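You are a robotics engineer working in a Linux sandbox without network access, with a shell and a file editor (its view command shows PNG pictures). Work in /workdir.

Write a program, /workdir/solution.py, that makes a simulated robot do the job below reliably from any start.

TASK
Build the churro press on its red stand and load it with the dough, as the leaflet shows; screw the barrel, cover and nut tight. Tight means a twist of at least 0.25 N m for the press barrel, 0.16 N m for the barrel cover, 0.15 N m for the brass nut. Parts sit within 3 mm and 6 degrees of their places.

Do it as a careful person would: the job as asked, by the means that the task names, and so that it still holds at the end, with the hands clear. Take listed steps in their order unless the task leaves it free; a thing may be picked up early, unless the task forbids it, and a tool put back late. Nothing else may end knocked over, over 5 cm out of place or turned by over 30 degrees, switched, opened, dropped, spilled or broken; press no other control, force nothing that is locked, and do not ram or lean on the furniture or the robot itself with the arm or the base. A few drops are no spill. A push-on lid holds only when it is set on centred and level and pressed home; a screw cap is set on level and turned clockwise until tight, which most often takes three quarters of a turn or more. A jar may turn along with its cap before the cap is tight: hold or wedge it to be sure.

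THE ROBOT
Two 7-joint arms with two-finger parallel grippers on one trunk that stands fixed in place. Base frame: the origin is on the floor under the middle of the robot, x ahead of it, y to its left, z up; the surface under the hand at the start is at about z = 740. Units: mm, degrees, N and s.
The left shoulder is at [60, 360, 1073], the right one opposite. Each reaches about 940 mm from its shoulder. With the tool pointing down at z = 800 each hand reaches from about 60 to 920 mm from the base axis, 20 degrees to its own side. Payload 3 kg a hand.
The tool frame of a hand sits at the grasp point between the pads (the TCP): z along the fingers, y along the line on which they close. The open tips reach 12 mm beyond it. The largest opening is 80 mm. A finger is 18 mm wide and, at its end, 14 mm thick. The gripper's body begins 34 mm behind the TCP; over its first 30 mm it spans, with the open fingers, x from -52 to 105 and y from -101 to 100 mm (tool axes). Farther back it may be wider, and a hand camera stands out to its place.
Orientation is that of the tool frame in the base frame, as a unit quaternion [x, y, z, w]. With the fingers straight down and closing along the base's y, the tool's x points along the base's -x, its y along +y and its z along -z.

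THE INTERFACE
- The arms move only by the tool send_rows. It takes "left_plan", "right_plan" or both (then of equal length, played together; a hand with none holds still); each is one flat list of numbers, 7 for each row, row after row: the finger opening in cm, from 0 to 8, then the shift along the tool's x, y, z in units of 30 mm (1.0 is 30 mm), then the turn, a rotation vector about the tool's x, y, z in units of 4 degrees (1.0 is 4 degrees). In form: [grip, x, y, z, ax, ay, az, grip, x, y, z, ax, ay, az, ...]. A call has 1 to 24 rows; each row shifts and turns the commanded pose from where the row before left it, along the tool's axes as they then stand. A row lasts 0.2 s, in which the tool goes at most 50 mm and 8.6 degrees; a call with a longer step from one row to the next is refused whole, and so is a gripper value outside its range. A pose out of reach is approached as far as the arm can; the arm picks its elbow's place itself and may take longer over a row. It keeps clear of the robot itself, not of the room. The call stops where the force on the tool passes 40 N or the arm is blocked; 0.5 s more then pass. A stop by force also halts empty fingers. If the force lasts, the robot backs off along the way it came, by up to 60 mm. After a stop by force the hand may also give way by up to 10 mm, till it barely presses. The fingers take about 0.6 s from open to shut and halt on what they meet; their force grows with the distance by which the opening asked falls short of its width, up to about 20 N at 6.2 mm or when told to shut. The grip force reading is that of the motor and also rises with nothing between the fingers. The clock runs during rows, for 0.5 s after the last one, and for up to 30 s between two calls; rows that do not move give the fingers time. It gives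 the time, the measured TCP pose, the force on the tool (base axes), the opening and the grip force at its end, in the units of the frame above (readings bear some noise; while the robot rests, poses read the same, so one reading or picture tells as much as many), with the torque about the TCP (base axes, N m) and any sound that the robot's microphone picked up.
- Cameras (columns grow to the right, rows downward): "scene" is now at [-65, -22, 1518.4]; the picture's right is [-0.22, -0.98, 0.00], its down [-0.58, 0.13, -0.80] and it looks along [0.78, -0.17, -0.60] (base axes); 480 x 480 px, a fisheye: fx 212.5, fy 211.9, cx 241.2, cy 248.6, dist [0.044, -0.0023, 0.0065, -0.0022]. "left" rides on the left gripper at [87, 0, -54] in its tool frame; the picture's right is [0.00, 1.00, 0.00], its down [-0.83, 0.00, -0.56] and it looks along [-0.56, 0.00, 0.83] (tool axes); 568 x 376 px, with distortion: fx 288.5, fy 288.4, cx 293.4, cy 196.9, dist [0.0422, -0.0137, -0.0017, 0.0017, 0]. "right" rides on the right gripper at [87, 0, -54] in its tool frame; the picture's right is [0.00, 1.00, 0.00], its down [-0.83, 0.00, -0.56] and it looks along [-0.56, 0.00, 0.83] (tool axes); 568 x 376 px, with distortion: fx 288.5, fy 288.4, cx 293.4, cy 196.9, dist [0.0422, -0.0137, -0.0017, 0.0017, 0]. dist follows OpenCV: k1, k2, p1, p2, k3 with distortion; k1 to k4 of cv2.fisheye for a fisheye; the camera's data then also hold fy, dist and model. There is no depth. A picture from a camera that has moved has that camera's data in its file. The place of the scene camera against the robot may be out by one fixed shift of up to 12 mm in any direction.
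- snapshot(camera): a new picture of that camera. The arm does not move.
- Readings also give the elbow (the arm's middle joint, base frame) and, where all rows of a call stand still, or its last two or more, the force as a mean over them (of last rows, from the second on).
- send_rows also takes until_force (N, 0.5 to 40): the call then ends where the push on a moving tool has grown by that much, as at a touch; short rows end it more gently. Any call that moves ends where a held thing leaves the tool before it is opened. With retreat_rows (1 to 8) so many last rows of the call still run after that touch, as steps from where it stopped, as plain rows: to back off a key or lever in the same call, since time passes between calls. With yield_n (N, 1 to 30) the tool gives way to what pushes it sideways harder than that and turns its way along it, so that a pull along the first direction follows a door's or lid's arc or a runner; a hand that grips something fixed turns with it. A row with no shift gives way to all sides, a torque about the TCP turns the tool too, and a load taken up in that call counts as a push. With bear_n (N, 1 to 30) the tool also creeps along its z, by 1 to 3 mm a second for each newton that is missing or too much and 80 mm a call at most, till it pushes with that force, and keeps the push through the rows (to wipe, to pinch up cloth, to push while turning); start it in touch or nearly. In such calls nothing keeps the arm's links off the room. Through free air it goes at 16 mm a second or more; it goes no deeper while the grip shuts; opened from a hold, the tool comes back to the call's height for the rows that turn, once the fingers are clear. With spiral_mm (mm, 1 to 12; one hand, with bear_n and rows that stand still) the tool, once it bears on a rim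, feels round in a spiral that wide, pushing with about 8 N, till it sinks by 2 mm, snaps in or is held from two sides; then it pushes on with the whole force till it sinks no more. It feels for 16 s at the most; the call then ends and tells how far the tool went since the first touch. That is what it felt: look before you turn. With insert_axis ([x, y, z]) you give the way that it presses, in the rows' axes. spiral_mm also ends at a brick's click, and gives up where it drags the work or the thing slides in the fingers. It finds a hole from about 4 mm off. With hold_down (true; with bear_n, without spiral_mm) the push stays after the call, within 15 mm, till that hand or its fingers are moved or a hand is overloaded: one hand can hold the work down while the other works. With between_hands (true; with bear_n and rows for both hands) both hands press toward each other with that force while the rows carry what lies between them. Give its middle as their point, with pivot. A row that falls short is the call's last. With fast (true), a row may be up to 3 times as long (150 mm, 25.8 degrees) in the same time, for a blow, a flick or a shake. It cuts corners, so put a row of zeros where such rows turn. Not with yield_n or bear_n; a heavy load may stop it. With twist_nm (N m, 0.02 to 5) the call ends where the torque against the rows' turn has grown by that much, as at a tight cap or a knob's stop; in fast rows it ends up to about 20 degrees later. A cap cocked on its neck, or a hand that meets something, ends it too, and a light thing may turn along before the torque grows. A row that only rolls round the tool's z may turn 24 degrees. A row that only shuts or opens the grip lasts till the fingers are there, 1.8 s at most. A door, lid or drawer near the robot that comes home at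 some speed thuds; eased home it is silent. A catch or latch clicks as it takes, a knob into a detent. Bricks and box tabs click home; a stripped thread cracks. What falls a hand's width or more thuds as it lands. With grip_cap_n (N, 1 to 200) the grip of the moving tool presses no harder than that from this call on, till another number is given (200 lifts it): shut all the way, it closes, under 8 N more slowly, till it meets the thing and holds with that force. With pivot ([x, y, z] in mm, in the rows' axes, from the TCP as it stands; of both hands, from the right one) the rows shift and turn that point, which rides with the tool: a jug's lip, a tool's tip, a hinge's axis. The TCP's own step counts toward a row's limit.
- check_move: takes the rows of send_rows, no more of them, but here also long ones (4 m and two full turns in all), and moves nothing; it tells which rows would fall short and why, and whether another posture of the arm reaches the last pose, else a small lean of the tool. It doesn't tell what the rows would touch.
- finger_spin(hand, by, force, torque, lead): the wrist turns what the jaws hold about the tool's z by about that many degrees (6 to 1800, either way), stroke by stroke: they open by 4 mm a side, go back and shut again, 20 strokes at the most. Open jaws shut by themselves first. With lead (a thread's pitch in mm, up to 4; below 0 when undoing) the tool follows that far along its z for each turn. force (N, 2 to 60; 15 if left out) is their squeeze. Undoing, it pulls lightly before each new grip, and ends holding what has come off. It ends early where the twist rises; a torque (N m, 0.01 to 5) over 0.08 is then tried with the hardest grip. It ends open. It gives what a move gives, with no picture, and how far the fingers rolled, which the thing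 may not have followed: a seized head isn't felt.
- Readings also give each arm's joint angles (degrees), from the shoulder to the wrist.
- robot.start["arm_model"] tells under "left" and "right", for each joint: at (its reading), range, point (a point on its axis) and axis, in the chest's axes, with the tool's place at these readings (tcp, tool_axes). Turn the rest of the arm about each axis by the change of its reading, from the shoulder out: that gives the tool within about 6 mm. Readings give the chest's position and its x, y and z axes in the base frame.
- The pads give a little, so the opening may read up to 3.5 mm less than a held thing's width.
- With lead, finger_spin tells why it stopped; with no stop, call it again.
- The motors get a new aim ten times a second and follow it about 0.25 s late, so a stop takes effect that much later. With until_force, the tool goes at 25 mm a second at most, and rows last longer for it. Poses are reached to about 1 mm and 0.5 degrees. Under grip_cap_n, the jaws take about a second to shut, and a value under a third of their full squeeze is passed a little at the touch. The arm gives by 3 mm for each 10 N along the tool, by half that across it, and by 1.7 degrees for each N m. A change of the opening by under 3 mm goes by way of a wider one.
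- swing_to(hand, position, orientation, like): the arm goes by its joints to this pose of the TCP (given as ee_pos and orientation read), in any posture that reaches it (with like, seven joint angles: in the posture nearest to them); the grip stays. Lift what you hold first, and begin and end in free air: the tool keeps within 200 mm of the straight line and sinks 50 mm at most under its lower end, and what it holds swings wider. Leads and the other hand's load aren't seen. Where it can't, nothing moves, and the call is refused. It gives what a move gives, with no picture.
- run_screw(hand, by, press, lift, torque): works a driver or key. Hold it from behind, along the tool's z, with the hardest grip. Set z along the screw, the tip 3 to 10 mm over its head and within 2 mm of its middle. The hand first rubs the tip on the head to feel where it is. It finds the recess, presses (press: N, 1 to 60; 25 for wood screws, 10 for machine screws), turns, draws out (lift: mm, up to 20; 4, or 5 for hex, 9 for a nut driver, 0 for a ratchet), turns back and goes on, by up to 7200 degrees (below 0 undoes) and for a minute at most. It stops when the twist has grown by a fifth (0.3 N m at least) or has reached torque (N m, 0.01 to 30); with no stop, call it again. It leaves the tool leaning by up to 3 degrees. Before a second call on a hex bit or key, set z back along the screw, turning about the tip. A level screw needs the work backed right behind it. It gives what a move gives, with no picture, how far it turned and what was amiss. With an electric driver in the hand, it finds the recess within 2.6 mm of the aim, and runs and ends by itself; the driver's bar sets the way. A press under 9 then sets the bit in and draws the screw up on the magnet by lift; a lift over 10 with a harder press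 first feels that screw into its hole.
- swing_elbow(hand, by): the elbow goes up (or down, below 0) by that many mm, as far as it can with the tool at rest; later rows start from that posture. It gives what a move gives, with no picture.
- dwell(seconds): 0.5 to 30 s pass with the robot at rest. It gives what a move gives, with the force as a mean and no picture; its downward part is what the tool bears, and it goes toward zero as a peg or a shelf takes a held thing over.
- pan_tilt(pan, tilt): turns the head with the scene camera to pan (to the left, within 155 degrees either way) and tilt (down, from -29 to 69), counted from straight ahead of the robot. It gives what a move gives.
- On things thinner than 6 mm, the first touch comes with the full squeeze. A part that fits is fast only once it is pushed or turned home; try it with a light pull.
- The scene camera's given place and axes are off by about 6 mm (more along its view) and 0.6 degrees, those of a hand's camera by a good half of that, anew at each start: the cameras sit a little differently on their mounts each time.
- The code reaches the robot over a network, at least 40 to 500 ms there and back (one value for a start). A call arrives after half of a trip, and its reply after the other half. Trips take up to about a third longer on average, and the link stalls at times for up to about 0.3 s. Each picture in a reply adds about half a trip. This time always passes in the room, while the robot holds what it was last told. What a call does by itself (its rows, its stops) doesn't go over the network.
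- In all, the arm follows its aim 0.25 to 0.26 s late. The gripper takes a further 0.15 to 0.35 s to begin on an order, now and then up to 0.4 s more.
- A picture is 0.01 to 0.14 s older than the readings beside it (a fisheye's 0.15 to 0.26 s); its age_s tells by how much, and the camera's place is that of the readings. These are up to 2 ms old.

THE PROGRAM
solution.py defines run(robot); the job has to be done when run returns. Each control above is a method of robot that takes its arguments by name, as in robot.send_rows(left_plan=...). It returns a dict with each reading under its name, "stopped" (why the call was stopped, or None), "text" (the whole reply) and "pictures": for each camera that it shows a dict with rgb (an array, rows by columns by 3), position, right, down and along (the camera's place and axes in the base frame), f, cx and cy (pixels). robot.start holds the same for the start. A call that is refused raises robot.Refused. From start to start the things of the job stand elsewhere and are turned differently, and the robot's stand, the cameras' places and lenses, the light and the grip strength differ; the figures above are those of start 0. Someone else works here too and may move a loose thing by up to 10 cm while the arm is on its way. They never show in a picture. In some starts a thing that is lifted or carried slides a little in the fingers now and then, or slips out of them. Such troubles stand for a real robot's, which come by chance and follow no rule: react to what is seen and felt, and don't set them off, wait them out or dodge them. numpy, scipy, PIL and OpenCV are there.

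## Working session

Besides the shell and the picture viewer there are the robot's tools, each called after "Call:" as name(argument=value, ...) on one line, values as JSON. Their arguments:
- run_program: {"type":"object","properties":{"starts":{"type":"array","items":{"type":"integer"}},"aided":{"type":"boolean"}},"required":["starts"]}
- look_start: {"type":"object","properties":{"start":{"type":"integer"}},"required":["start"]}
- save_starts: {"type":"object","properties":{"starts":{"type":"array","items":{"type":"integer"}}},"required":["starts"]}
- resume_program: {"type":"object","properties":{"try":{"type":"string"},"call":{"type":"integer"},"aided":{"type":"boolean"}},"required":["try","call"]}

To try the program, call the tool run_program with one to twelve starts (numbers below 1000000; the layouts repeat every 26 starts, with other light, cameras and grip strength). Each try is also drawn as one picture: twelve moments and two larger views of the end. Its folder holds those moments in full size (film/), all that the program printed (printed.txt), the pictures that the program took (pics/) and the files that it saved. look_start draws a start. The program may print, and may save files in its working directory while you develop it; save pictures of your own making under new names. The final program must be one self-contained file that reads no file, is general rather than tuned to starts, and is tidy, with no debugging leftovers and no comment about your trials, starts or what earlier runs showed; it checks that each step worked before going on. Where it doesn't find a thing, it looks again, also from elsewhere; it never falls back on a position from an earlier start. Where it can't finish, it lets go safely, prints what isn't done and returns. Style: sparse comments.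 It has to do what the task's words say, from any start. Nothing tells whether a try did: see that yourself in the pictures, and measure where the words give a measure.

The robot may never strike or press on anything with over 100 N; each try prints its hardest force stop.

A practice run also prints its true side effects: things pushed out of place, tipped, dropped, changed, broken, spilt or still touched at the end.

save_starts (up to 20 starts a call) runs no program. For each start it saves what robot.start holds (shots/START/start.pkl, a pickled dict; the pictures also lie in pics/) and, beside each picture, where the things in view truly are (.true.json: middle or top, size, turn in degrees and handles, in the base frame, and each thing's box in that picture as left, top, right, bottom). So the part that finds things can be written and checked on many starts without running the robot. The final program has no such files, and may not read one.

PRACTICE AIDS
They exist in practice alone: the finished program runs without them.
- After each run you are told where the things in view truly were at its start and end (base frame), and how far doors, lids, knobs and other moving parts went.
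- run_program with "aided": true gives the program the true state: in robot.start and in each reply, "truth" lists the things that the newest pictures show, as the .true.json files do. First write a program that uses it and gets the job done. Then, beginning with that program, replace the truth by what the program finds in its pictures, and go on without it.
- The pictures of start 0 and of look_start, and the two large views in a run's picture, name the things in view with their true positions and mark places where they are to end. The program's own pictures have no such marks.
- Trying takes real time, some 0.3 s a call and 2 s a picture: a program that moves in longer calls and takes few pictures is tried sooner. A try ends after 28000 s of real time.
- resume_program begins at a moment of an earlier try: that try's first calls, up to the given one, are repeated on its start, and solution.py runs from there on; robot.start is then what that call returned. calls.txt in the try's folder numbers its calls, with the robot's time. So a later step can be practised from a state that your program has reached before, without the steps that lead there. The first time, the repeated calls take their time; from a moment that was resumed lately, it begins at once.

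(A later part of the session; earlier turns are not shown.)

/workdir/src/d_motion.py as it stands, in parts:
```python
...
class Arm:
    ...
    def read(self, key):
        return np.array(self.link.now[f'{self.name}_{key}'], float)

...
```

```bash
cd /workdir && cat > lg.py <<'EOF'
import sys,re
f=sys.argv[1]; a,b=int(sys.argv[2]),int(sys.argv[3]); mode=sys.argv[4] if len(sys.argv)>4 else ''
for i,l in enumerate(open(f'runs/{f}/log.txt').read().split('\n')[a-1:b],a):
    l=re.sub(r' +',' ',l).strip().replace('[ ','[').replace(' ]',']').replace('send_ ','')
    if 'TRUTH' in l: l=re.sub(r'(board|nut) d\[[^;]*(74\d|750)\.\][^;]*;','',l); l=re.sub(r'd\[[^\]]*\] dy\S+ ','',l) if 'd' not in mode else l
    l=re.sub(r'STOP stopped in row (\d+) \(\w+ hand\):? (the )?',r'STOP\1 ',l).replace('force on the tool changed by as much as was asked','touch')
    l=re.sub(r'M\[\S+ \S+ (\S+)\]',r'M\1',l) if 'm' not in mode else l
    if 'q' in mode and (re.match(r'#\d+ t\S+ [lr][12] ',l) and 'STOP' not in l and '=' not in l or l.startswith(('photo','< track','> track','> look','> travel','> shut','> in_hand','> approach','> twist','> close_on','> confirm'))): continue
    print(l[:int(sys.argv[5]) if len(sys.argv)>5 else 170])
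EOF
python lg.py 021_start24 282 590 q
```

```text
TRUTH nozzle T[560. -13. 817.] y55 t7;  
< approach Move(0.1 left ([558.5 -15.6 810.6] y-120.0 t0.8) o72 None)
> lower Move(0.1 left ([558.5 -15.6 810.6] y-120.0 t0.8) o72 None)
#162 t218.7 l8 ([557.7 -14.7 821.7] y-120.4 t0.8) F[-0.1 -2.9 -0.4] M-0.02 w57.9 until_force=5 STOP7 touch; the commanded pose now li
#163 t220.6 l6 ([558.5 -15.3 813.5] y-119.9 t0.8) F[-0.6 -0.7 -0.6] M0.01 w57.9 until_force=5
#164 t222.3 l7 ([558.7 -15.5 811.3] y-119.9 t0.8) F[-0.2 0.9 -0.3] M0.02 w57.9 until_force=4 STOP5 touch; the commanded pose now li
#165 t223.6 l5 ([558.7 -15.5 811.3] y-119.9 t0.8) F[0.3 -0.1 0.1] M0.00 w57.9 until_force=4 STOP3 touch; the commanded pose now li
< lower True
> let_go left 72.1 872
#168 t227.3 l5 ([558.7 -15.5 871.8] y-119.7 t0.8) F[-0.5 -0.2 0.3] M0.04 w71.8
> check left sealing ring
< confirm True
TRUTH ring T[559. -15. 801.] y64 t0;  
> step press barrel
> make_room
> mount press barrel
> take press barrel
#171 t233.7 l16 ([697.5 473.8 876.7] y-120.1 t0.0) F[0. -0.4 1.6] M0.03 w80.0
TRUTH ring T[559. -15. 801.] y64 t0;  
< approach Move(0.1 left ([695. 473. 829.] y-120.0 t0.0) o80 <press barrel [695. 473. 797.] y0 l0.0>)
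#181 t243.9 l12 ([694.2 473.8 830.] y-120.3 t-0.1) F[-0.2 0.1 0.2] M0.03 w80.0 until_force=7
#191 t253.9 l4 ([695. 472.1 878.4] y-120.3 t0.0) F[-0.7 0.3 -1.9] M0.00 w57.7
< take left
> insert left
#192 t259.5 l24 ([564.3 11.7 951.6] y49.3 t0.0) F[0.1 0.9 -1.] M-0.01 w57.7
#193 t260.9 l4 ([556.3 -14.7 930.4] y59.5 t-0.0) F[-0.3 -0.7 -1.4] M0.01 w57.7
< in_hand <press barrel [555.7 -14.6 899.9] y180 l0.8>
TRUTH ring T[559. -15. 801.] y64 t0; barrel T[556. -14. 898.] y13 t1;  
< approach Move(0.3 left ([559.2 -14.7 897.1] y60.0 t0.6) o71 -230)
> lower Move(0.3 left ([559.2 -14.7 897.1] y60.0 t0.6) o71 -230)
#205 t271.7 l5 ([559.2 -14.9 899.4] y59.9 t0.4) F[0.2 -0.5 -2.7] M0.02 w57.7 until_force=5
#206 t273.1 l7 ([559.7 -15.2 899.3] y60.0 t0.2) F[-0.4 0.2 -1.6] M0.00 w57.7 until_force=4 STOP4 touch; the commanded pose now li
#207 t274.4 l6 ([559.6 -14.9 899.4] y60.0 t0.6) F[-0.5 0.2 -2.4] M-0.04 w57.7 until_force=4 STOP3 touch; the commanded pose now li
#208 t289.4 l4 ([550.2 -18.7 899.9] y61.4 t1.1) F[5.4 0.2 3.1] M-0.08 w57.7 bear_n=6 spiral_mm=3.5 the left tool went since the first touch: [-9.2, -3.4, 0.8]
#210 t291.8 l4 ([553.2 -18.8 899.8] y61.4 t1.3) F[1.6 0.4 -1.2] M-0.02 w58.0 until_force=5 STOP3 touch; the commanded pose now li
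#211 t293.0 l4 ([553.3 -18.5 899.6] y61.4 t1.5) F[0.5 0.1 -2.9] M0.01 w58.0 until_force=5 STOP3 touch; the commanded pose now li
< lower False
#212 t294.7 l5 ([554. -19.6 928.5] y61.3 t1.0) F[0.4 0.9 -2.1] M0.02 w58.0
< in_hand <press barrel [557.5 -17.8 899.4] y-180 l1.4>
TRUTH ring T[559. -16. 801.] y64 t0; barrel T[561. -13. 897.] y14 t3;  
< approach Move(0.3 left ([561. -11.6 896.6] y60.0 t1.5) o71 -230)
> lower Move(0.3 left ([561. -11.6 896.6] y60.0 t1.5) o71 -230)
#227 t307.8 l5 ([561.8 -11.8 901.1] y60.3 t1.7) F[0. 1.2 3.4] M0.02 w58.1 until_force=5
#228 t309.1 l7 ([561.6 -11.7 901.2] y60.3 t1.6) F[-0.3 0.6 -1.5] M0.01 w58.1 until_force=4 STOP3 touch; the commanded pose now li
#229 t310.4 l8 ([560.4 -11.2 901.] y60.3 t1.8) F[0.3 -0.1 -1.2] M-0.03 w58.2 until_force=4 STOP3 touch; the commanded pose now li
#230 t311.6 l8 ([560.5 -11.6 901.] y60.3 t1.6) F[0.3 0.1 -2.] M-0.01 w58.2 until_force=4 STOP3 touch; the commanded pose now li
#231 t326.6 l4 ([553.2 -19.2 899.6] y59.6 t1.4) F[5.6 1.2 0.4] M-0.06 w58.2 bear_n=6 spiral_mm=3.5 the left tool went since the first touch: [-7.7, -7.6, -1.5]
#233 t329.0 l5 ([554.9 -19.2 899.2] y59.7 t1.6) F[0.1 0.6 -1.6] M0.00 w58.2 until_force=5 STOP4 touch; the commanded pose now li
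#234 t330.2 l4 ([555.2 -19.1 899.2] y59.7 t1.7) F[0.1 0.3 -3.] M-0.03 w58.2 until_force=5 STOP3 touch; the commanded pose now li
< lower False
#235 t331.9 l5 ([554. -19.3 927.9] y59.7 t1.4) F[0.6 0.6 -4.4] M0.00 w57.8
< in_hand <press barrel [560.3 -11.7 897.] y-179 l0.9>
TRUTH collar T[564. -9. 829.] y-85 t2; nozzle T[563. -9. 845.] y53 t2; ring T[564. -8. 831.] y66 t2; barrel T[561. -10. 897.] y16 t2;  
< approach Move(0.3 left ([558.8 -15.2 897.9] y60.0 t2.1) o71 -230)
> lower Move(0.3 left ([558.8 -15.2 897.9] y60.0 t2.1) o71 -230)
#252 t346.9 l5 ([557.2 -15.6 898.3] y59.7 t1.8) F[-0.5 -0.3 -2.7] M-0.01 w57.8 until_force=5
#253 t348.5 l7 ([557.3 -15.7 898.2] y59.7 t1.8) F[0.1 -0.7 -2.3] M-0.01 w57.8 until_force=4 STOP5 touch; the commanded pose now li
#254 t349.8 l5 ([557.3 -15.7 898.2] y59.7 t1.8) F[0. -1.5 -2.] M0.01 w57.8 until_force=4 STOP3 touch; the commanded pose now li
< lower True
> stroke left press barrel -230 push=1
#256 t356.1 l24 ([557.6 -15.7 897.3] y-115.4 t1.6) F[2.5 -0.9 -1.2] M0.01 w57.8 twist_nm=0.306
#257 t360.1 l17 ([557.9 -15.4 897.] y-229.5 t1.9) F[1. 0.8 -3.3] M-0.02 w57.8 twist_nm=0.306
< stroke False
> tighten press barrel
> screw press barrel 1.8e+03
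> grip_to_turn press barrel 30
> regrip Move(0.3 left ([558.7 -15.1 894.6] y60.0 t-0.0) o71 -230) press barrel
#262 t368.8 l18 ([558.9 -15.1 894.4] y60.1 t-0.0) F[-0.6 1.1 -0.2] M0.02 w71.2
< regrip True
< grip_to_turn Move(0.3 left ([558.7 -15.1 894.6] y60.0 t-0.0) o71 -230)
> stroke left press barrel -230 spin=7.5
#265 t376.6 l24 ([558. -14.9 894.] y-115.6 t-0.2) F[0. -4.1 -0.5] M-0.03 w57.8 twist_nm=0.306
#266 t381.5 l17 ([557.9 -14.4 894.5] y-230.1 t0.1) F[-0.3 -1.1 -0.9] M-0.01 w57.8 twist_nm=0.306
< stroke False
> regrip Move(0.3 left ([558.7 -15.1 894.6] y60.0 t-0.0) o71 -230) press barrel
#270 t389.3 l18 ([559.4 -14.5 895.] y60.1 t0.1) F[0.3 -0.1 0.5] M-0.03 w70.9
< regrip True
> stroke left press barrel -230 spin=7.5
#275 t399.0 l24 ([558.3 -15.6 894.] y-115.7 t0.1) F[-0.6 -2.4 -0.8] M-0.01 w57.5 twist_nm=0.306
#276 t403.8 l17 ([559. -14.8 893.9] y-230.2 t0.1) F[0.5 -0.3 0.4] M-0.02 w57.5 twist_nm=0.306
< stroke False
> regrip Move(0.3 left ([558.7 -15.1 894.6] y60.0 t-0.0) o71 -230) press barrel
#280 t411.4 l18 ([558.8 -15.2 893.9] y59.9 t0.1) F[-0.4 -1.7 -0.5] M0.00 w71.2
< regrip True
> stroke left press barrel -230 spin=7.5
#285 t421.8 l24 ([558.3 -15.2 895.] y-115.2 t0.2) F[0.3 0.5 -1.6] M-0.02 w56.9 twist_nm=0.306
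#286 t423.9 l17 ([559. -15. 894.1] y-161.0 t0.1) F[0.2 2.3 0.8] M-0.19 w56.8 twist_nm=0.306 STOP8 torque grew by the amount asked; the commanded pose is now the measured 
#288 t426.1 dwell l ([559. -15. 894.1] y-160.9 t0.1) F[-0.1 1.2 -0.4] M-0.21 w56.8 r ([450.7 -521.1 1100.3] y0.1 t0.2) F[-0.6 -0.5 0.2] M-0.02 w80.0 seconds=0.5
#289 t427.2 dwell l ([559. -15. 894.1] y-160.9 t0.1) F[0.7 0.8 -0.6] M-0.14 w56.8 r ([450.7 -521.1 1100.2] y0.1 t0.2) F[-0.3 0.6 0.1] M0.01 w80.0 seconds=0.5
< twist 0.163
#292 t430.2 dwell l ([559. -14.9 894.1] y-160.9 t0.1) F[-0.6 -0.9 0.3] M0.02 w56.8 r ([450.7 -521.1 1100.2] y0.1 t0.2) F[-0.6 0.2 -0.5] M-0.04 w80.0 seconds=0.5
#293 t431.3 dwell l ([559. -14.9 894.1] y-160.9 t0.1) F[-0.8 0.4 -1.] M-0.02 w56.8 r ([450.7 -521.1 1100.2] y0.1 t0.2) F[0.2 0.7 0.2] M-0.02 w80.0 seconds=0.5
< twist 0.00667
#296 t434.3 dwell l ([558.9 -15.6 894.] y-161.7 t0.0) F[0.3 0.1 -1.1] M-0.04 w56.8 r ([450.7 -521.1 1100.2] y0.1 t0.2) F[0.3 0.4 -0.8] M0.04 w80.0 seconds=0.5
#297 t435.5 dwell l ([558.9 -15.6 894.] y-161.7 t0.0) F[0.2 -0.6 -0.3] M-0.02 w56.8 r ([450.7 -521.1 1100.2] y0.1 t0.2) F[-0.1 0.4 0.4] M0.00 w80.0 seconds=0.5
< twist 0.0267
#298 t436.4 l12 ([559.4 -15.7 894.] y-163.6 t0.0) F[0.6 1. -1.1] M-0.21 w56.8 twist_nm=0.306 STOP2 torque grew by the amount asked; the commanded pose is now the measured
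#300 t439.4 dwell l ([559.4 -15.7 894.] y-163.6 t-0.1) F[1.7 -0.3 2.4] M-0.21 w56.8 r ([450.6 -521.1 1100.3] y0.1 t0.2) F[-0.2 0. 0.8] M-0.03 w80.0 seconds=0.5
#301 t440.5 dwell l ([559.4 -15.7 894.] y-163.6 t-0.1) F[0.8 0.4 2.5] M-0.19 w56.8 r ([450.6 -521.1 1100.3] y0.1 t0.2) F[0.2 0.1 0.2] M-0.01 w80.0 seconds=0.5
< twist 0.197
#304 t443.5 dwell l ([559.4 -15.7 894.] y-163.6 t-0.1) F[1.5 -1. 3.3] M0.00 w56.8 r ([450.6 -521.1 1100.3] y0.1 t0.2) F[-0.4 0.3 0.1] M-0.02 w80.0 seconds=0.5
#305 t444.6 dwell l ([559.4 -15.7 894.] y-163.6 t-0.1) F[0.7 -0.5 2.3] M0.02 w56.8 r ([450.6 -521.1 1100.3] y0.1 t0.2) F[0.2 1.4 0.6] M-0.02 w80.0 seconds=0.5
< twist 0.0133
#308 t447.6 dwell l ([559. -15.7 894.] y-164.3 t-0.2) F[0.2 0.1 2.3] M0.06 w56.8 r ([450.6 -521.1 1100.3] y0.1 t0.2) F[-0.6 0.3 0.9] M-0.02 w80.0 seconds=0.5
#309 t448.8 dwell l ([559. -15.7 894.] y-164.3 t-0.2) F[-0.5 0.1 2.9] M0.04 w56.8 r ([450.6 -521.1 1100.3] y0.1 t0.2) F[0.5 -0.7 0.9] M-0.03 w80.0 seconds=0.5
< twist 0.0467
#310 t449.8 l11 ([559.4 -15.6 894.1] y-166.2 t-0.2) F[1.2 0.7 0.4] M-0.14 w56.8 twist_nm=0.306 STOP2 torque grew by the amount asked; the commanded pose is now the measur
#312 t451.9 dwell l ([559.4 -15.6 894.1] y-166.1 t-0.2) F[-0.1 0.5 0.8] M-0.16 w56.8 r ([450.6 -521.1 1100.3] y0.1 t0.2) F[0. -0.1 -0.5] M0.01 w80.0 seconds=0.5
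#313 t453.1 dwell l ([559.4 -15.6 894.1] y-166.1 t-0.2) F[-0.3 -1.6 0.1] M-0.12 w56.8 r ([450.6 -521.1 1100.3] y0.1 t0.2) F[0. 1. -0.6] M-0.01 w80.0 seconds=0.5
< twist 0.133
#316 t456.0 dwell l ([559.4 -15.6 894.1] y-166.6 t-0.2) F[0.2 0.2 0.3] M-0.06 w56.8 r ([450.6 -521.1 1100.3] y0.1 t0.2) F[0.2 -0.3 -0.8] M0.00 w80.0 seconds=0.5
#317 t457.2 dwell l ([559.4 -15.6 894.1] y-166.6 t-0.2) F[-0.7 -0.4 -0.1] M-0.01 w56.8 r ([450.6 -521.1 1100.2] y0.1 t0.2) F[-0.4 0. 0.1] M-0.01 w80.0 seconds=0.5
< twist 0.0267
#320 t460.2 dwell l ([559.5 -15.5 894.1] y-167.4 t-0.2) F[0.6 0.7 0.] M-0.04 w56.8 r ([450.6 -521.1 1100.3] y0.1 t0.2) F[0. 0.3 -0.3] M0.00 w80.0 seconds=0.5
#321 t461.3 dwell l ([559.5 -15.5 894.1] y-167.4 t-0.2) F[0.4 1.7 -0.1] M-0.02 w56.8 r ([450.6 -521.1 1100.3] y0.1 t0.2) F[0.2 -0.7 0.5] M-0.06 w80.0 seconds=0.5
< twist 0.0267
#322 t462.2 l11 ([559.5 -15.8 894.3] y-167.9 t-0.2) F[0. -0.7 0.1] M-0.08 w56.9 twist_nm=0.306 STOP2 torque grew by the amount asked; the commanded pose is now the measur
#324 t464.4 dwell l ([559.7 -15.9 894.5] y-167.9 t-0.1) F[-0.4 0.2 0.3] M-0.03 w56.9 r ([450.6 -521.1 1100.3] y0.1 t0.2) F[0.8 0.2 0.2] M-0.01 w80.0 seconds=0.5
#325 t465.5 dwell l ([559.7 -15.9 894.5] y-167.9 t-0.1) F[-0.5 -0.4 0.5] M0.03 w56.9 r ([450.6 -521.1 1100.3] y0.1 t0.2) F[0.3 0.5 0.3] M0.00 w80.0 seconds=0.5
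< twist 0.01
#328 t468.5 dwell l ([559.7 -15.4 894.4] y-168.4 t-0.1) F[-0.1 -1.1 -0.5] M0.02 w56.9 r ([450.7 -521.1 1100.2] y0.1 t0.2) F[-0.3 0.2 0.] M-0.02 w80.0 seconds=0.5
#329 t469.6 dwell l ([559.7 -15.4 894.4] y-168.4 t-0.1) F[0.7 -1.7 -0.2] M0.01 w56.9 r ([450.7 -521.1 1100.2] y0.1 t0.2) F[-0.5 0.6 0.6] M-0.04 w80.0 seconds=0.5
< twist 0.0133
#332 t472.6 dwell l ([559.6 -15.6 894.4] y-168.9 t-0.1) F[0.6 0.2 0.4] M0.22 w56.9 r ([450.6 -521.1 1100.3] y0.1 t0.2) F[-0.4 0.2 0.2] M-0.01 w80.0 seconds=0.5
#333 t473.7 dwell l ([559.6 -15.6 894.5] y-168.9 t-0.1) F[0.5 0.6 -0.1] M0.19 w56.9 r ([450.6 -521.1 1100.3] y0.1 t0.2) F[0.2 -0.1 0.6] M0.01 w80.0 seconds=0.5
< twist 0.2
#336 t476.7 dwell l ([559.7 -15.7 894.4] y-169.2 t-0.2) F[0.1 0.8 1.7] M0.41 w56.9 r ([450.6 -521. 1100.3] y0.1 t0.2) F[-0.1 -0.2 -0.3] M0.00 w80.0 seconds=0.5
#337 t477.8 dwell l ([559.6 -15.7 894.4] y-169.3 t-0.2) F[-0.7 0.8 2.5] M0.37 w56.9 r ([450.6 -521. 1100.3] y0.1 t0.2) F[-0.4 -0.4 0.] M0.00 w80.0 seconds=0.5
< twist 0.383
< stroke True
< screw [left True]
> clear_press
> let_go left 69.9 958
#340 t481.5 l5 ([559.6 -16. 957.] y-169.8 t-0.1) F[-0.2 0. 0.2] M0.00 w69.8
> check left press barrel
< confirm True
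TRUTH barrel T[559. -16. 861.] y0 t0;  
> step dough
> mount dough
```

```bash
cd /workdir && python lg.py 021_start24 590 1130 q 150 | grep -v "dwell\|< approach\|> lower\|> regrip\|< regrip\|> mount\|> take\|< take\|> insert"
```

```text
#343 t486.7 l13 ([771.5 267.5 844.2] y-165.1 t-0.1) F[-0.2 0.8 0.5] M0.01 w66.8
TRUTH barrel T[559. -16. 861.] y0 t0;  
#353 t496.6 l9 ([771.2 267.7 809.1] y-164.9 t-0.1) F[0. -0.1 0.2] M0.00 w66.8 until_force=7
#361 t508.1 l17 ([558.2 -16.9 992.3] y-160.1 t0.3) F[-1.4 -0.6 -0.7] M0.02 w42.2
< in_hand <dough [558.4 -16.5 964.] y5 l0.3>
TRUTH barrel T[559. -16. 861.] y0 t0; 
#377 t523.5 l12 ([558.1 -14.8 932.6] y-160.1 t-0.0) F[0.2 0.6 -1.1] M-0.01 w42.2 until_force=4
< lower True
> let_go left 56 983
#380 t526.8 l4 ([557.7 -14.1 983.3] y-160.1 t-0.0) F[0. 0. 0.6] M0.01 w56.1
> check left dough
TRUTH roll T[559. -15. 851.] y-132 t0; 
> step plunger
#383 t530.5 l6 ([685.6 42.1 899.6] y-164.9 t0.3) F[1. 0.1 0.1] M0.00 w34.0
TRUTH roll T[559. -15. 851.] y-132 t0;  
#393 t540.6 l11 ([684.9 40.4 855.3] y-165.2 t-0.0) F[0.5 0. 0.4] M-0.02 w34.0 until_force=7
#403 t550.3 l4 ([685.3 40.9 899.] y-165.2 t-0.4) F[-0.5 -0.1 0.1] M-0.01 w9.3
#404 t554.1 l15 ([561.4 -15.3 1054.1] y-160.3 t-0.5) F[0.6 0. -1.] M0.01 w9.2
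< in_hand <plunger [561.3 -15. 1005.4] y6 l0.5>
TRUTH roll T[559. -15. 851.] y-132 t0; 
#415 t565.2 l11 ([558.3 -15.9 999.8] y-160.1 t-0.2) F[-0.2 -0.1 -1.] M0.01 w9.2 until_force=5
#416 t567.0 l7 ([557.4 -15.2 996.5] y-160.1 t-0.2) F[0.4 0.8 -0.3] M0.01 w9.2 until_force=4 STOP6 touch; the commanded pose now li
#417 t568.4 l5 ([557.8 -15.4 996.4] y-160.1 t-0.2) F[-0.3 0.7 1.6] M0.02 w9.2 until_force=4 STOP4 touch; the commanded pose now li
< lower True
> let_go left 22.7 1.07e+03
#420 t572.4 l5 ([557.4 -15.5 1066.] y-160.1 t-0.5) F[0.5 0.6 -0.4] M-0.02 w22.1
> check left plunger
< confirm True
TRUTH plunger T[558. -15. 948.] y153 t0; 
> step barrel cover
#423 t584.6 l24 ([448.4 521.1 1098.2] y0.2 t0.1) F[-0.1 0.7 -0.1] M0.04 w22.1
#424 t589.2 r19 ([774.5 -24.4 797.4] y-104.7 t49.6) F[0.2 -0.2 -0.3] M0.00 w80.0
TRUTH plunger T[558. -15. 948.] y153 t0; 
#434 t602.2 r9 ([776.4 -22.3 765.8] y-104.7 t50.1) F[-0.3 -0.3 0.7] M-0.03 w80.0 until_force=7
#442 t615.6 r24 ([580.8 -63.9 1088.9] y37.0 t0.1) F[-0.2 -0.8 -0.7] M0.04 w59.1
#443 t620.8 r23 ([556. -14.2 1059.6] y179.4 t50.1) F[0.5 -0.4 -0.7] M-0.02 w59.1
< in_hand <barrel cover [556.9 -14.6 1045.6] y-79 l2.2>
TRUTH plunger T[558. -15. 948.] y153 t0; 
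#459 t638.4 r23 ([557.7 -14.5 943.6] y180.0 t48.0) F[0. 0. -0.6] M0.02 w59.1 until_force=5
#460 t639.7 r7 ([558.5 -14.8 940.6] y180.0 t48.0) F[-0.2 -1.1 -2.8] M0.01 w59.1 until_force=4 STOP3 touch; the commanded pose now l
#461 t641.3 r5 ([558.4 -14.8 940.5] y179.9 t48.0) F[0.1 -1. 2.3] M-0.01 w59.1 until_force=4
< lower True
> stroke right barrel cover 60 push=1
#463 t646.4 r18 ([558.4 -14.6 939.7] y60.2 t47.4) F[1.3 -0.6 4.2] M0.02 w59.0 twist_nm=0.238
< stroke False
> tighten barrel cover
> screw barrel cover 1.62e+03
> grip_to_turn barrel cover 30
#468 t655.3 r18 ([558.2 -15.6 933.2] y179.7 t50.1) F[-0.5 -0.7 -0.3] M-0.02 w73.1
< grip_to_turn Move(2.7 right ([558.3 -15.4 935.7] y180.0 t50.0) o73 60)
> stroke right barrel cover 60 spin=7.5
#476 t666.2 r18 ([558.1 -15.7 935.5] y60.0 t49.9) F[-0.7 1.1 -0.1] M0.01 w59.1 twist_nm=0.238
< stroke False
#480 t673.5 r19 ([558.6 -14.7 935.4] y179.9 t49.9) F[-1.7 0.5 -0.5] M-0.01 w73.5
> stroke right barrel cover 60 spin=7.5
#488 t684.6 r18 ([557.6 -15. 935.1] y60.3 t49.9) F[0.7 0. -0.9] M0.03 w58.7 twist_nm=0.238
< stroke False
#492 t692.1 r18 ([557.4 -14.9 935.2] y180.0 t50.1) F[-0.1 0.3 0.9] M0.01 w73.0
> stroke right barrel cover 60 spin=7.5
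#500 t703.1 r18 ([558.3 -15.5 934.7] y59.9 t50.0) F[-0.2 -2.5 -0.3] M-0.03 w59.2 twist_nm=0.238
< stroke False
#504 t710.4 r19 ([557.9 -14.5 935.7] y180.0 t49.8) F[-0.2 -0.2 0.] M0.03 w73.4
> stroke right barrel cover 60 spin=7.5
#511 t720.5 r18 ([558. -15.5 935.2] y60.2 t50.1) F[0. 0.1 -0.6] M-0.02 w59.5 twist_nm=0.238
< stroke False
#515 t727.6 r18 ([558.4 -14.7 936.4] y180.0 t50.1) F[0.1 -0.6 -0.9] M-0.01 w73.4
> stroke right barrel cover 60 spin=7.5
#523 t739.5 r18 ([558.8 -16.5 934.7] y59.9 t49.7) F[-0.1 -0.5 -2.8] M-0.01 w58.7 twist_nm=0.238
< stroke False
#527 t747.6 r19 ([557.4 -15.5 935.3] y179.8 t49.9) F[0.5 0.2 -0.5] M-0.03 w72.5
> stroke right barrel cover 60 spin=7.5
#532 t756.8 r18 ([558.6 -15.3 934.7] y59.9 t50.1) F[0.2 1.9 -0.5] M-0.05 w59.2 twist_nm=0.238
< stroke False
#536 t765.1 r19 ([558.5 -15.7 936.3] y180.3 t50.1) F[0.4 -0.4 -0.3] M0.01 w73.1
> stroke right barrel cover 60 spin=7.5
#544 t776.1 r18 ([558.4 -15.5 934.6] y59.7 t50.0) F[-1.2 0.2 -0.3] M0.01 w59.4 twist_nm=0.238
< stroke False
#548 t783.2 r19 ([558.9 -15.1 935.9] y179.8 t50.2) F[0.1 -0.8 -0.6] M0.02 w73.4
> stroke right barrel cover 60 spin=7.5
#556 t794.1 r18 ([558.4 -15.2 934.4] y62.4 t50.4) F[-0.2 -0.3 -1.1] M-0.12 w58.3 twist_nm=0.238 STOP17 torque grew by the amount asked; the commanded 
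< twist 0.00333
< twist 0.157
< twist 0.193
< twist 0.26
< twist 0.28
< stroke True
< screw [right True]
> clear_press
> let_go right 71.3 1.06e+03
#578 t818.2 r7 ([557.7 -15.8 1055.7] y59.9 t50.4) F[-0.4 0. -0.2] M-0.02 w71.7
> check right barrel cover
< confirm True
TRUTH cover T[558. -16. 921.] y-107 t0; 
> step handle
#581 t824.8 r20 ([672.7 -300.3 789.9] y122.3 t-0.3) F[0.1 -0.3 0.9] M-0.01 w47.7
TRUTH cover T[558. -16. 921.] y-107 t0;
#588 t832.1 r9 ([670.9 -303. 753.1] y122.4 t0.3) F[-0.3 -0.9 -0.7] M0.00 w47.7 until_force=7
#599 t847.3 r23 ([561.4 -13.7 1050.4] y219.3 t-0.4) F[-0.5 0.2 1.2] M-0.01 w23.7
< in_hand <handle [560.7 -14.8 1042.4] y-140 l1.4>
TRUTH handle T[562. -14. 1043.] y-140 t0; cover T[558. -16. 921.] y-107 t0;
#616 t862.3 r8 ([559.5 -14.2 1015.7] y219.6 t0.8) F[-0.2 -0.6 -0.1] M0.01 w23.7 until_force=5 STOP6 touch; the commanded pose now l
#617 t863.5 r7 ([559.1 -14.1 1015.6] y219.6 t0.8) F[0.1 -0.7 0.] M0.01 w23.7 until_force=5 STOP3 touch; the commanded pose now l
#618 t869.0 r24 ([558.7 -14.8 1015.4] y187.5 t1.1) F[-0.2 -0.1 2.8] M0.01 w23.7 bear_n=4
#619 t874.4 r24 ([558.8 -13.3 1012.9] y153.9 t1.0) F[-0.2 1.3 0.3] M0.01 w23.7 bear_n=4
#620 t879.8 r24 ([559.2 -14.6 1002.4] y120.5 t0.4) F[-0.6 -1. 4.2] M-0.01 w23.7 bear_n=4
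#621 t880.9 r2 ([559. -13.9 1007.] y120.0 t1.0) F[-0.4 -0.9 -0.6] M0.02 w23.7 bear_n=4
#623 t883.5 r5 ([559.8 -13.9 1002.4] y120.0 t1.2) F[-0.4 -0.8 4.6] M-0.01 w23.7 until_force=5
< lower True
> let_go right 37.3 1.07e+03
#626 t887.2 r5 ([559. -12.5 1066.1] y120.0 t1.2) F[0.5 -0.7 0.3] M0.02 w37.8
> check right handle
> handle_on_press
< handle_on_press <handle [558.7 -15.2 995.1] y121 l0.0>
< confirm True
TRUTH roll T[559. -13. 851.] y-136 t0; handle T[558. -16. 995.] y120 t0;
> step brass nut
#629 t893.7 r16 ([765.9 -417.5 791.9] y120.2 t0.4) F[-0.6 -0.1 0.2] M0.04 w48.9
TRUTH roll T[559. -13. 851.] y-136 t0; handle T[558. -16. 995.] y120 t0; 
#639 t903.5 r9 ([763. -418.1 756.3] y119.7 t0.1) F[-0.1 0.5 -0.4] M0.03 w48.9 until_force=7
#647 t916.6 r24 ([559.1 -17. 1050.7] y219.8 t0.3) F[-0.2 0.6 -0.2] M0.00 w24.7
< in_hand <brass nut [558.9 -16.4 1044.] y99 l0.3>
TRUTH roll T[559. -13. 851.] y-136 t0; handle T[558. -16. 995.] y120 t0;
#665 t932.4 r4 ([557.9 -15.4 1026.7] y219.9 t0.1) F[0.3 -0.5 -0.5] M0.01 w24.7 until_force=5
#666 t934.3 r7 ([558. -15.5 1023.3] y219.9 t0.1) F[-0.3 -0.5 0.9] M0.01 w24.7 until_force=4 STOP6 touch; the commanded pose now l
#667 t935.7 r5 ([558.2 -15.4 1023.3] y219.9 t0.1) F[-0.7 1. 0.5] M-0.02 w24.7 until_force=4 STOP4 touch; the commanded pose now l
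< lower True
> stroke right brass nut -60 push=1
#669 t942.0 r24 ([558.2 -15.5 1022.9] y45.6 t0.0) F[0.4 -0.4 2.9] M-0.01 w24.7 twist_nm=0.221
#670 t945.9 r16 ([557.4 -15.4 1022.7] y-60.1 t0.2) F[-0.6 -0.3 2.5] M0.03 w24.7 twist_nm=0.221
< stroke False
```

```bash
cd /workdir && python lg.py 021_start24 1130 1460 q 150 | grep -v "dwell\|< approach\|> lower\|> regrip\|< regrip\|> mount\|> take\|< take\|> insert\|stroke False\|> stroke"
```

```text
> tighten_nut
> screw brass nut 2.09e+03
> grip_to_turn brass nut 30
#675 t954.6 r17 ([558.7 -14.9 1018.1] y220.0 t0.2) F[-0.1 0.7 0.1] M0.01 w38.7
< grip_to_turn Move(0.4 right ([558.3 -15.4 1018.3] y220.0 t-0.0) o38 -60)
#683 t966.3 r24 ([557.4 -15.9 1018.9] y46.0 t0.3) F[-0.3 0.4 0.4] M0.00 w24.9 twist_nm=0.221
#684 t970.1 r16 ([558.2 -15.4 1018.3] y-59.9 t-0.1) F[0.1 0. -0.1] M-0.02 w24.9 twist_nm=0.221
#688 t976.8 r17 ([557.9 -14.9 1018.6] y220.1 t-0.0) F[-0.3 0. -0.3] M0.01 w38.7
#696 t988.4 r24 ([558.9 -15.9 1018.8] y46.4 t-0.3) F[-1.4 -0.4 0.3] M0.01 w25.1 twist_nm=0.221
#697 t992.3 r16 ([559.1 -15.3 1018.9] y-59.9 t0.4) F[-1.9 -1.2 0.7] M0.00 w25.1 twist_nm=0.221
#701 t999.5 r17 ([557.8 -15.7 1017.5] y220.0 t-0.2) F[0. -0.4 0.3] M0.02 w38.2
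#709 t1011.1 r24 ([559.3 -15.3 1018.5] y46.2 t0.1) F[0.6 -0.8 0.] M-0.03 w25.2 twist_nm=0.221
#710 t1014.9 r16 ([558.1 -14.9 1018.7] y-60.3 t-0.1) F[0.1 -1.8 0.9] M-0.02 w25.2 twist_nm=0.221
#714 t1021.9 r17 ([558.7 -15.3 1018.] y220.2 t0.3) F[-0.7 0.7 -0.4] M-0.01 w38.5
#717 t1029.3 r24 ([558.7 -15.5 1017.9] y46.1 t-0.0) F[0.2 -0.1 -0.2] M-0.02 w24.6 twist_nm=0.221
#718 t1033.2 r16 ([558.6 -15.6 1017.9] y-59.8 t0.1) F[0.3 -0.6 -0.2] M0.01 w24.6 twist_nm=0.221
#722 t1039.9 r17 ([558.3 -16.8 1018.] y219.9 t0.1) F[0.6 0.5 -0.7] M0.03 w38.7
#729 t1050.7 r24 ([558.1 -15.8 1018.5] y46.1 t-0.2) F[-0.3 -0.3 0.3] M0.00 w24.5 twist_nm=0.221
#730 t1054.5 r16 ([557.9 -15.4 1018.3] y-60.1 t0.1) F[0.4 0. -0.2] M-0.02 w24.4 twist_nm=0.221
#734 t1061.9 r17 ([558.9 -15.3 1018.9] y220.0 t-0.2) F[-0.6 0.3 -0.1] M0.00 w38.6
#742 t1073.5 r24 ([558.9 -15.5 1017.8] y45.9 t0.2) F[0.7 0.3 0.4] M0.04 w23.7 twist_nm=0.221
#743 t1077.4 r16 ([558.4 -15.4 1017.9] y-60.3 t0.1) F[-0.8 0.5 0.6] M0.00 w23.7 twist_nm=0.221
#747 t1084.3 r17 ([558.8 -15.2 1019.1] y219.9 t0.2) F[0. -0.1 0.2] M-0.03 w38.8
#755 t1095.9 r24 ([558. -15.2 1019.4] y46.1 t-0.2) F[0.2 0. -0.4] M0.01 w25.0 twist_nm=0.221
#756 t1099.9 r16 ([558.4 -15.4 1019.4] y-60.3 t0.0) F[0.4 -1.1 -0.4] M0.02 w25.0 twist_nm=0.221
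#760 t1106.8 r17 ([558. -15.4 1017.8] y219.9 t0.1) F[-0.3 -0.5 0.3] M-0.01 w37.6
#763 t1114.3 r24 ([558.5 -15.8 1017.8] y46.1 t-0.1) F[1.1 1.4 0.6] M0.00 w25.4 twist_nm=0.221
#764 t1118.1 r16 ([558.1 -15.4 1018.3] y-60.2 t-0.0) F[0.3 -0.2 -0.1] M-0.02 w25.4 twist_nm=0.221
< screw [right False]
> turn_handle -60 5
> grip_to_turn brass nut
#768 t1131.4 r17 ([558.5 -15.6 1017.5] y220.0 t-0.1) F[0. -1.1 0.3] M-0.04 w38.4
< grip_to_turn Move(0.4 right ([558.3 -15.4 1018.3] y220.0 t-0.0) o38 -60)
> handle_on_press
< handle_on_press <handle [559. -16.8 995.1] y166 l0.0>
#778 t1141.5 r9 ([557.9 -15.6 1019.] y173.7 t0.2) F[-0.1 -0.6 0.6] M0.02 w25.4 twist_nm=0.221
> handle_on_press
< handle_on_press <handle [558.1 -16.4 995.1] y121 l0.0>
> clear_press
> let_go right 38.4 1.06e+03
#784 t1152.3 r16 ([584.5 -58.4 1045.2] y121.2 t-90.0) F[-0.5 0.2 -0.4] M0.00 w48.6
#787 t1157.0 r12 ([584. -58.2 996.1] y121.3 t-89.9) F[-0.4 0.2 -0.7] M-0.01 w48.6 until_force=7
> screw brass nut 720 spin=2 least=20
> grip_to_turn brass nut 20
> clear_press
#793 t1167.0 l17 ([558.9 -15.3 1047.5] y10.0 t-0.1) F[0. 0.8 0.] M0.01 w38.5
TRUTH roll T[559. -13. 851.] y-139 t0; handle T[559. -15. 995.] y120 t0; nut T[559. -15. 1017.] y-104 t0;
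#803 t1176.4 l8 ([557.9 -15.6 1016.9] y9.9 t-0.1) F[1.4 -0.4 0.6] M0.00 w38.5 until_force=7
< grip_to_turn Move(0.7 left ([558.3 -15.4 1017.9] y10.0 t-0.0) o38 -120)
#809 t1186.4 l24 ([557.3 -14.3 1017.8] y-36.8 t0.1) F[1.1 -0.5 -0.3] M0.03 w23.6 twist_nm=0.221
#810 t1191.8 l24 ([558.1 -14.7 1017.7] y-85.1 t0.0) F[2.2 1.6 -0.1] M0.04 w23.6 twist_nm=0.221
#811 t1196.3 l19 ([557.7 -14.4 1018.] y-119.5 t-0.1) F[3.8 0.3 0.6] M0.05 w23.6 twist_nm=0.221
#815 t1201.4 l9 ([559.5 -16.2 1016.7] y10.3 t-0.2) F[-0.1 0.3 -0.5] M-0.03 w38.7
#820 t1211.3 l24 ([559. -15. 1018.] y-37.4 t0.1) F[-1.7 -0.2 -1.7] M0.03 w24.4 twist_nm=0.221
#821 t1216.7 l24 ([558.7 -15.1 1018.] y-85.4 t0.0) F[0.4 1.2 -1.] M0.02 w24.4 twist_nm=0.221
#822 t1221.1 l19 ([558.9 -15.1 1017.7] y-120.0 t0.1) F[0.3 -0.4 -0.2] M0.00 w24.4 twist_nm=0.221
#826 t1227.2 l9 ([558. -15.3 1017.8] y10.2 t0.0) F[-0.9 0.7 -0.3] M0.00 w38.3
#831 t1236.6 l24 ([558.4 -14.9 1017.3] y-37.1 t0.0) F[-1. 0.8 -0.4] M0.01 w24.9 twist_nm=0.221
#832 t1242.8 l24 ([558.9 -14.8 1017.8] y-85.1 t0.1) F[0.5 0.2 -0.9] M0.03 w24.9 twist_nm=0.221
#833 t1247.2 l19 ([559.1 -15.3 1017.8] y-120.0 t0.2) F[0. 1.4 -1.8] M0.02 w24.9 twist_nm=0.221
#837 t1253.3 l9 ([557.7 -15.2 1017.8] y10.0 t-0.4) F[-0.1 -0.1 -0.2] M0.03 w38.4
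#845 t1264.9 l24 ([558.2 -15. 1017.6] y-37.1 t0.2) F[0.2 0.2 0.2] M0.01 w25.3 twist_nm=0.221
#846 t1270.3 l24 ([558.5 -15.5 1017.5] y-85.1 t0.6) F[2.1 2.8 0.] M0.01 w25.3 twist_nm=0.221
#847 t1274.8 l19 ([558.1 -15.2 1017.4] y-119.8 t0.2) F[1.9 1.8 0.] M0.06 w25.3 twist_nm=0.221
#851 t1280.4 l9 ([558.1 -16. 1018.5] y10.0 t-0.2) F[0.5 -0.3 -0.5] M-0.02 w38.0
#859 t1292.0 l24 ([558.1 -14.8 1018.4] y-37.3 t0.0) F[-0.3 -0.5 0.4] M0.05 w25.5 twist_nm=0.221
#860 t1297.5 l24 ([558.6 -14.5 1018.1] y-85.4 t0.0) F[0.2 -0.4 1.1] M0.00 w25.5 twist_nm=0.221
#861 t1301.9 l19 ([559. -14.6 1018.] y-119.9 t-0.1) F[-0.5 -0.8 -0.9] M0.00 w25.5 twist_nm=0.221
#865 t1307.6 l9 ([558.5 -14.9 1018.2] y10.0 t-0.0) F[0. -0.6 -0.3] M0.01 w38.6
#873 t1319.4 l24 ([559.1 -15.9 1018.1] y-36.8 t0.0) F[-2.1 4.4 0.2] M0.04 w25.1 twist_nm=0.221
#874 t1324.9 l24 ([559. -15.7 1017.8] y-85.2 t0.0) F[-1.1 2.5 0.6] M0.03 w25.1 twist_nm=0.221
#875 t1329.3 l19 ([558.9 -15.8 1017.8] y-119.6 t0.1) F[-0.5 2.1 -0.2] M0.00 w25.1 twist_nm=0.221
< screw [left False]
> clear_press
> let_go left 38.1 1.06e+03
#879 t1337.1 l18 ([449.5 519.1 1098.6] y0.2 t-0.1) F[0. 0.4 0.3] M-0.01 w38.0
> let_go right 48 1.05e+03
#882 t1340.6 r4 ([584.1 -57.6 1044.2] y120.9 t-90.1) F[0.6 0.4 0.5] M0.00 w47.6
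! tighten_nut the brass nut does not get tight
! step the brass nut does not get tight
> recover
> let_go left 51 1.14e+03
> let_go right 60.6 1.08e+03
> step brass nut
> tighten_nut
```

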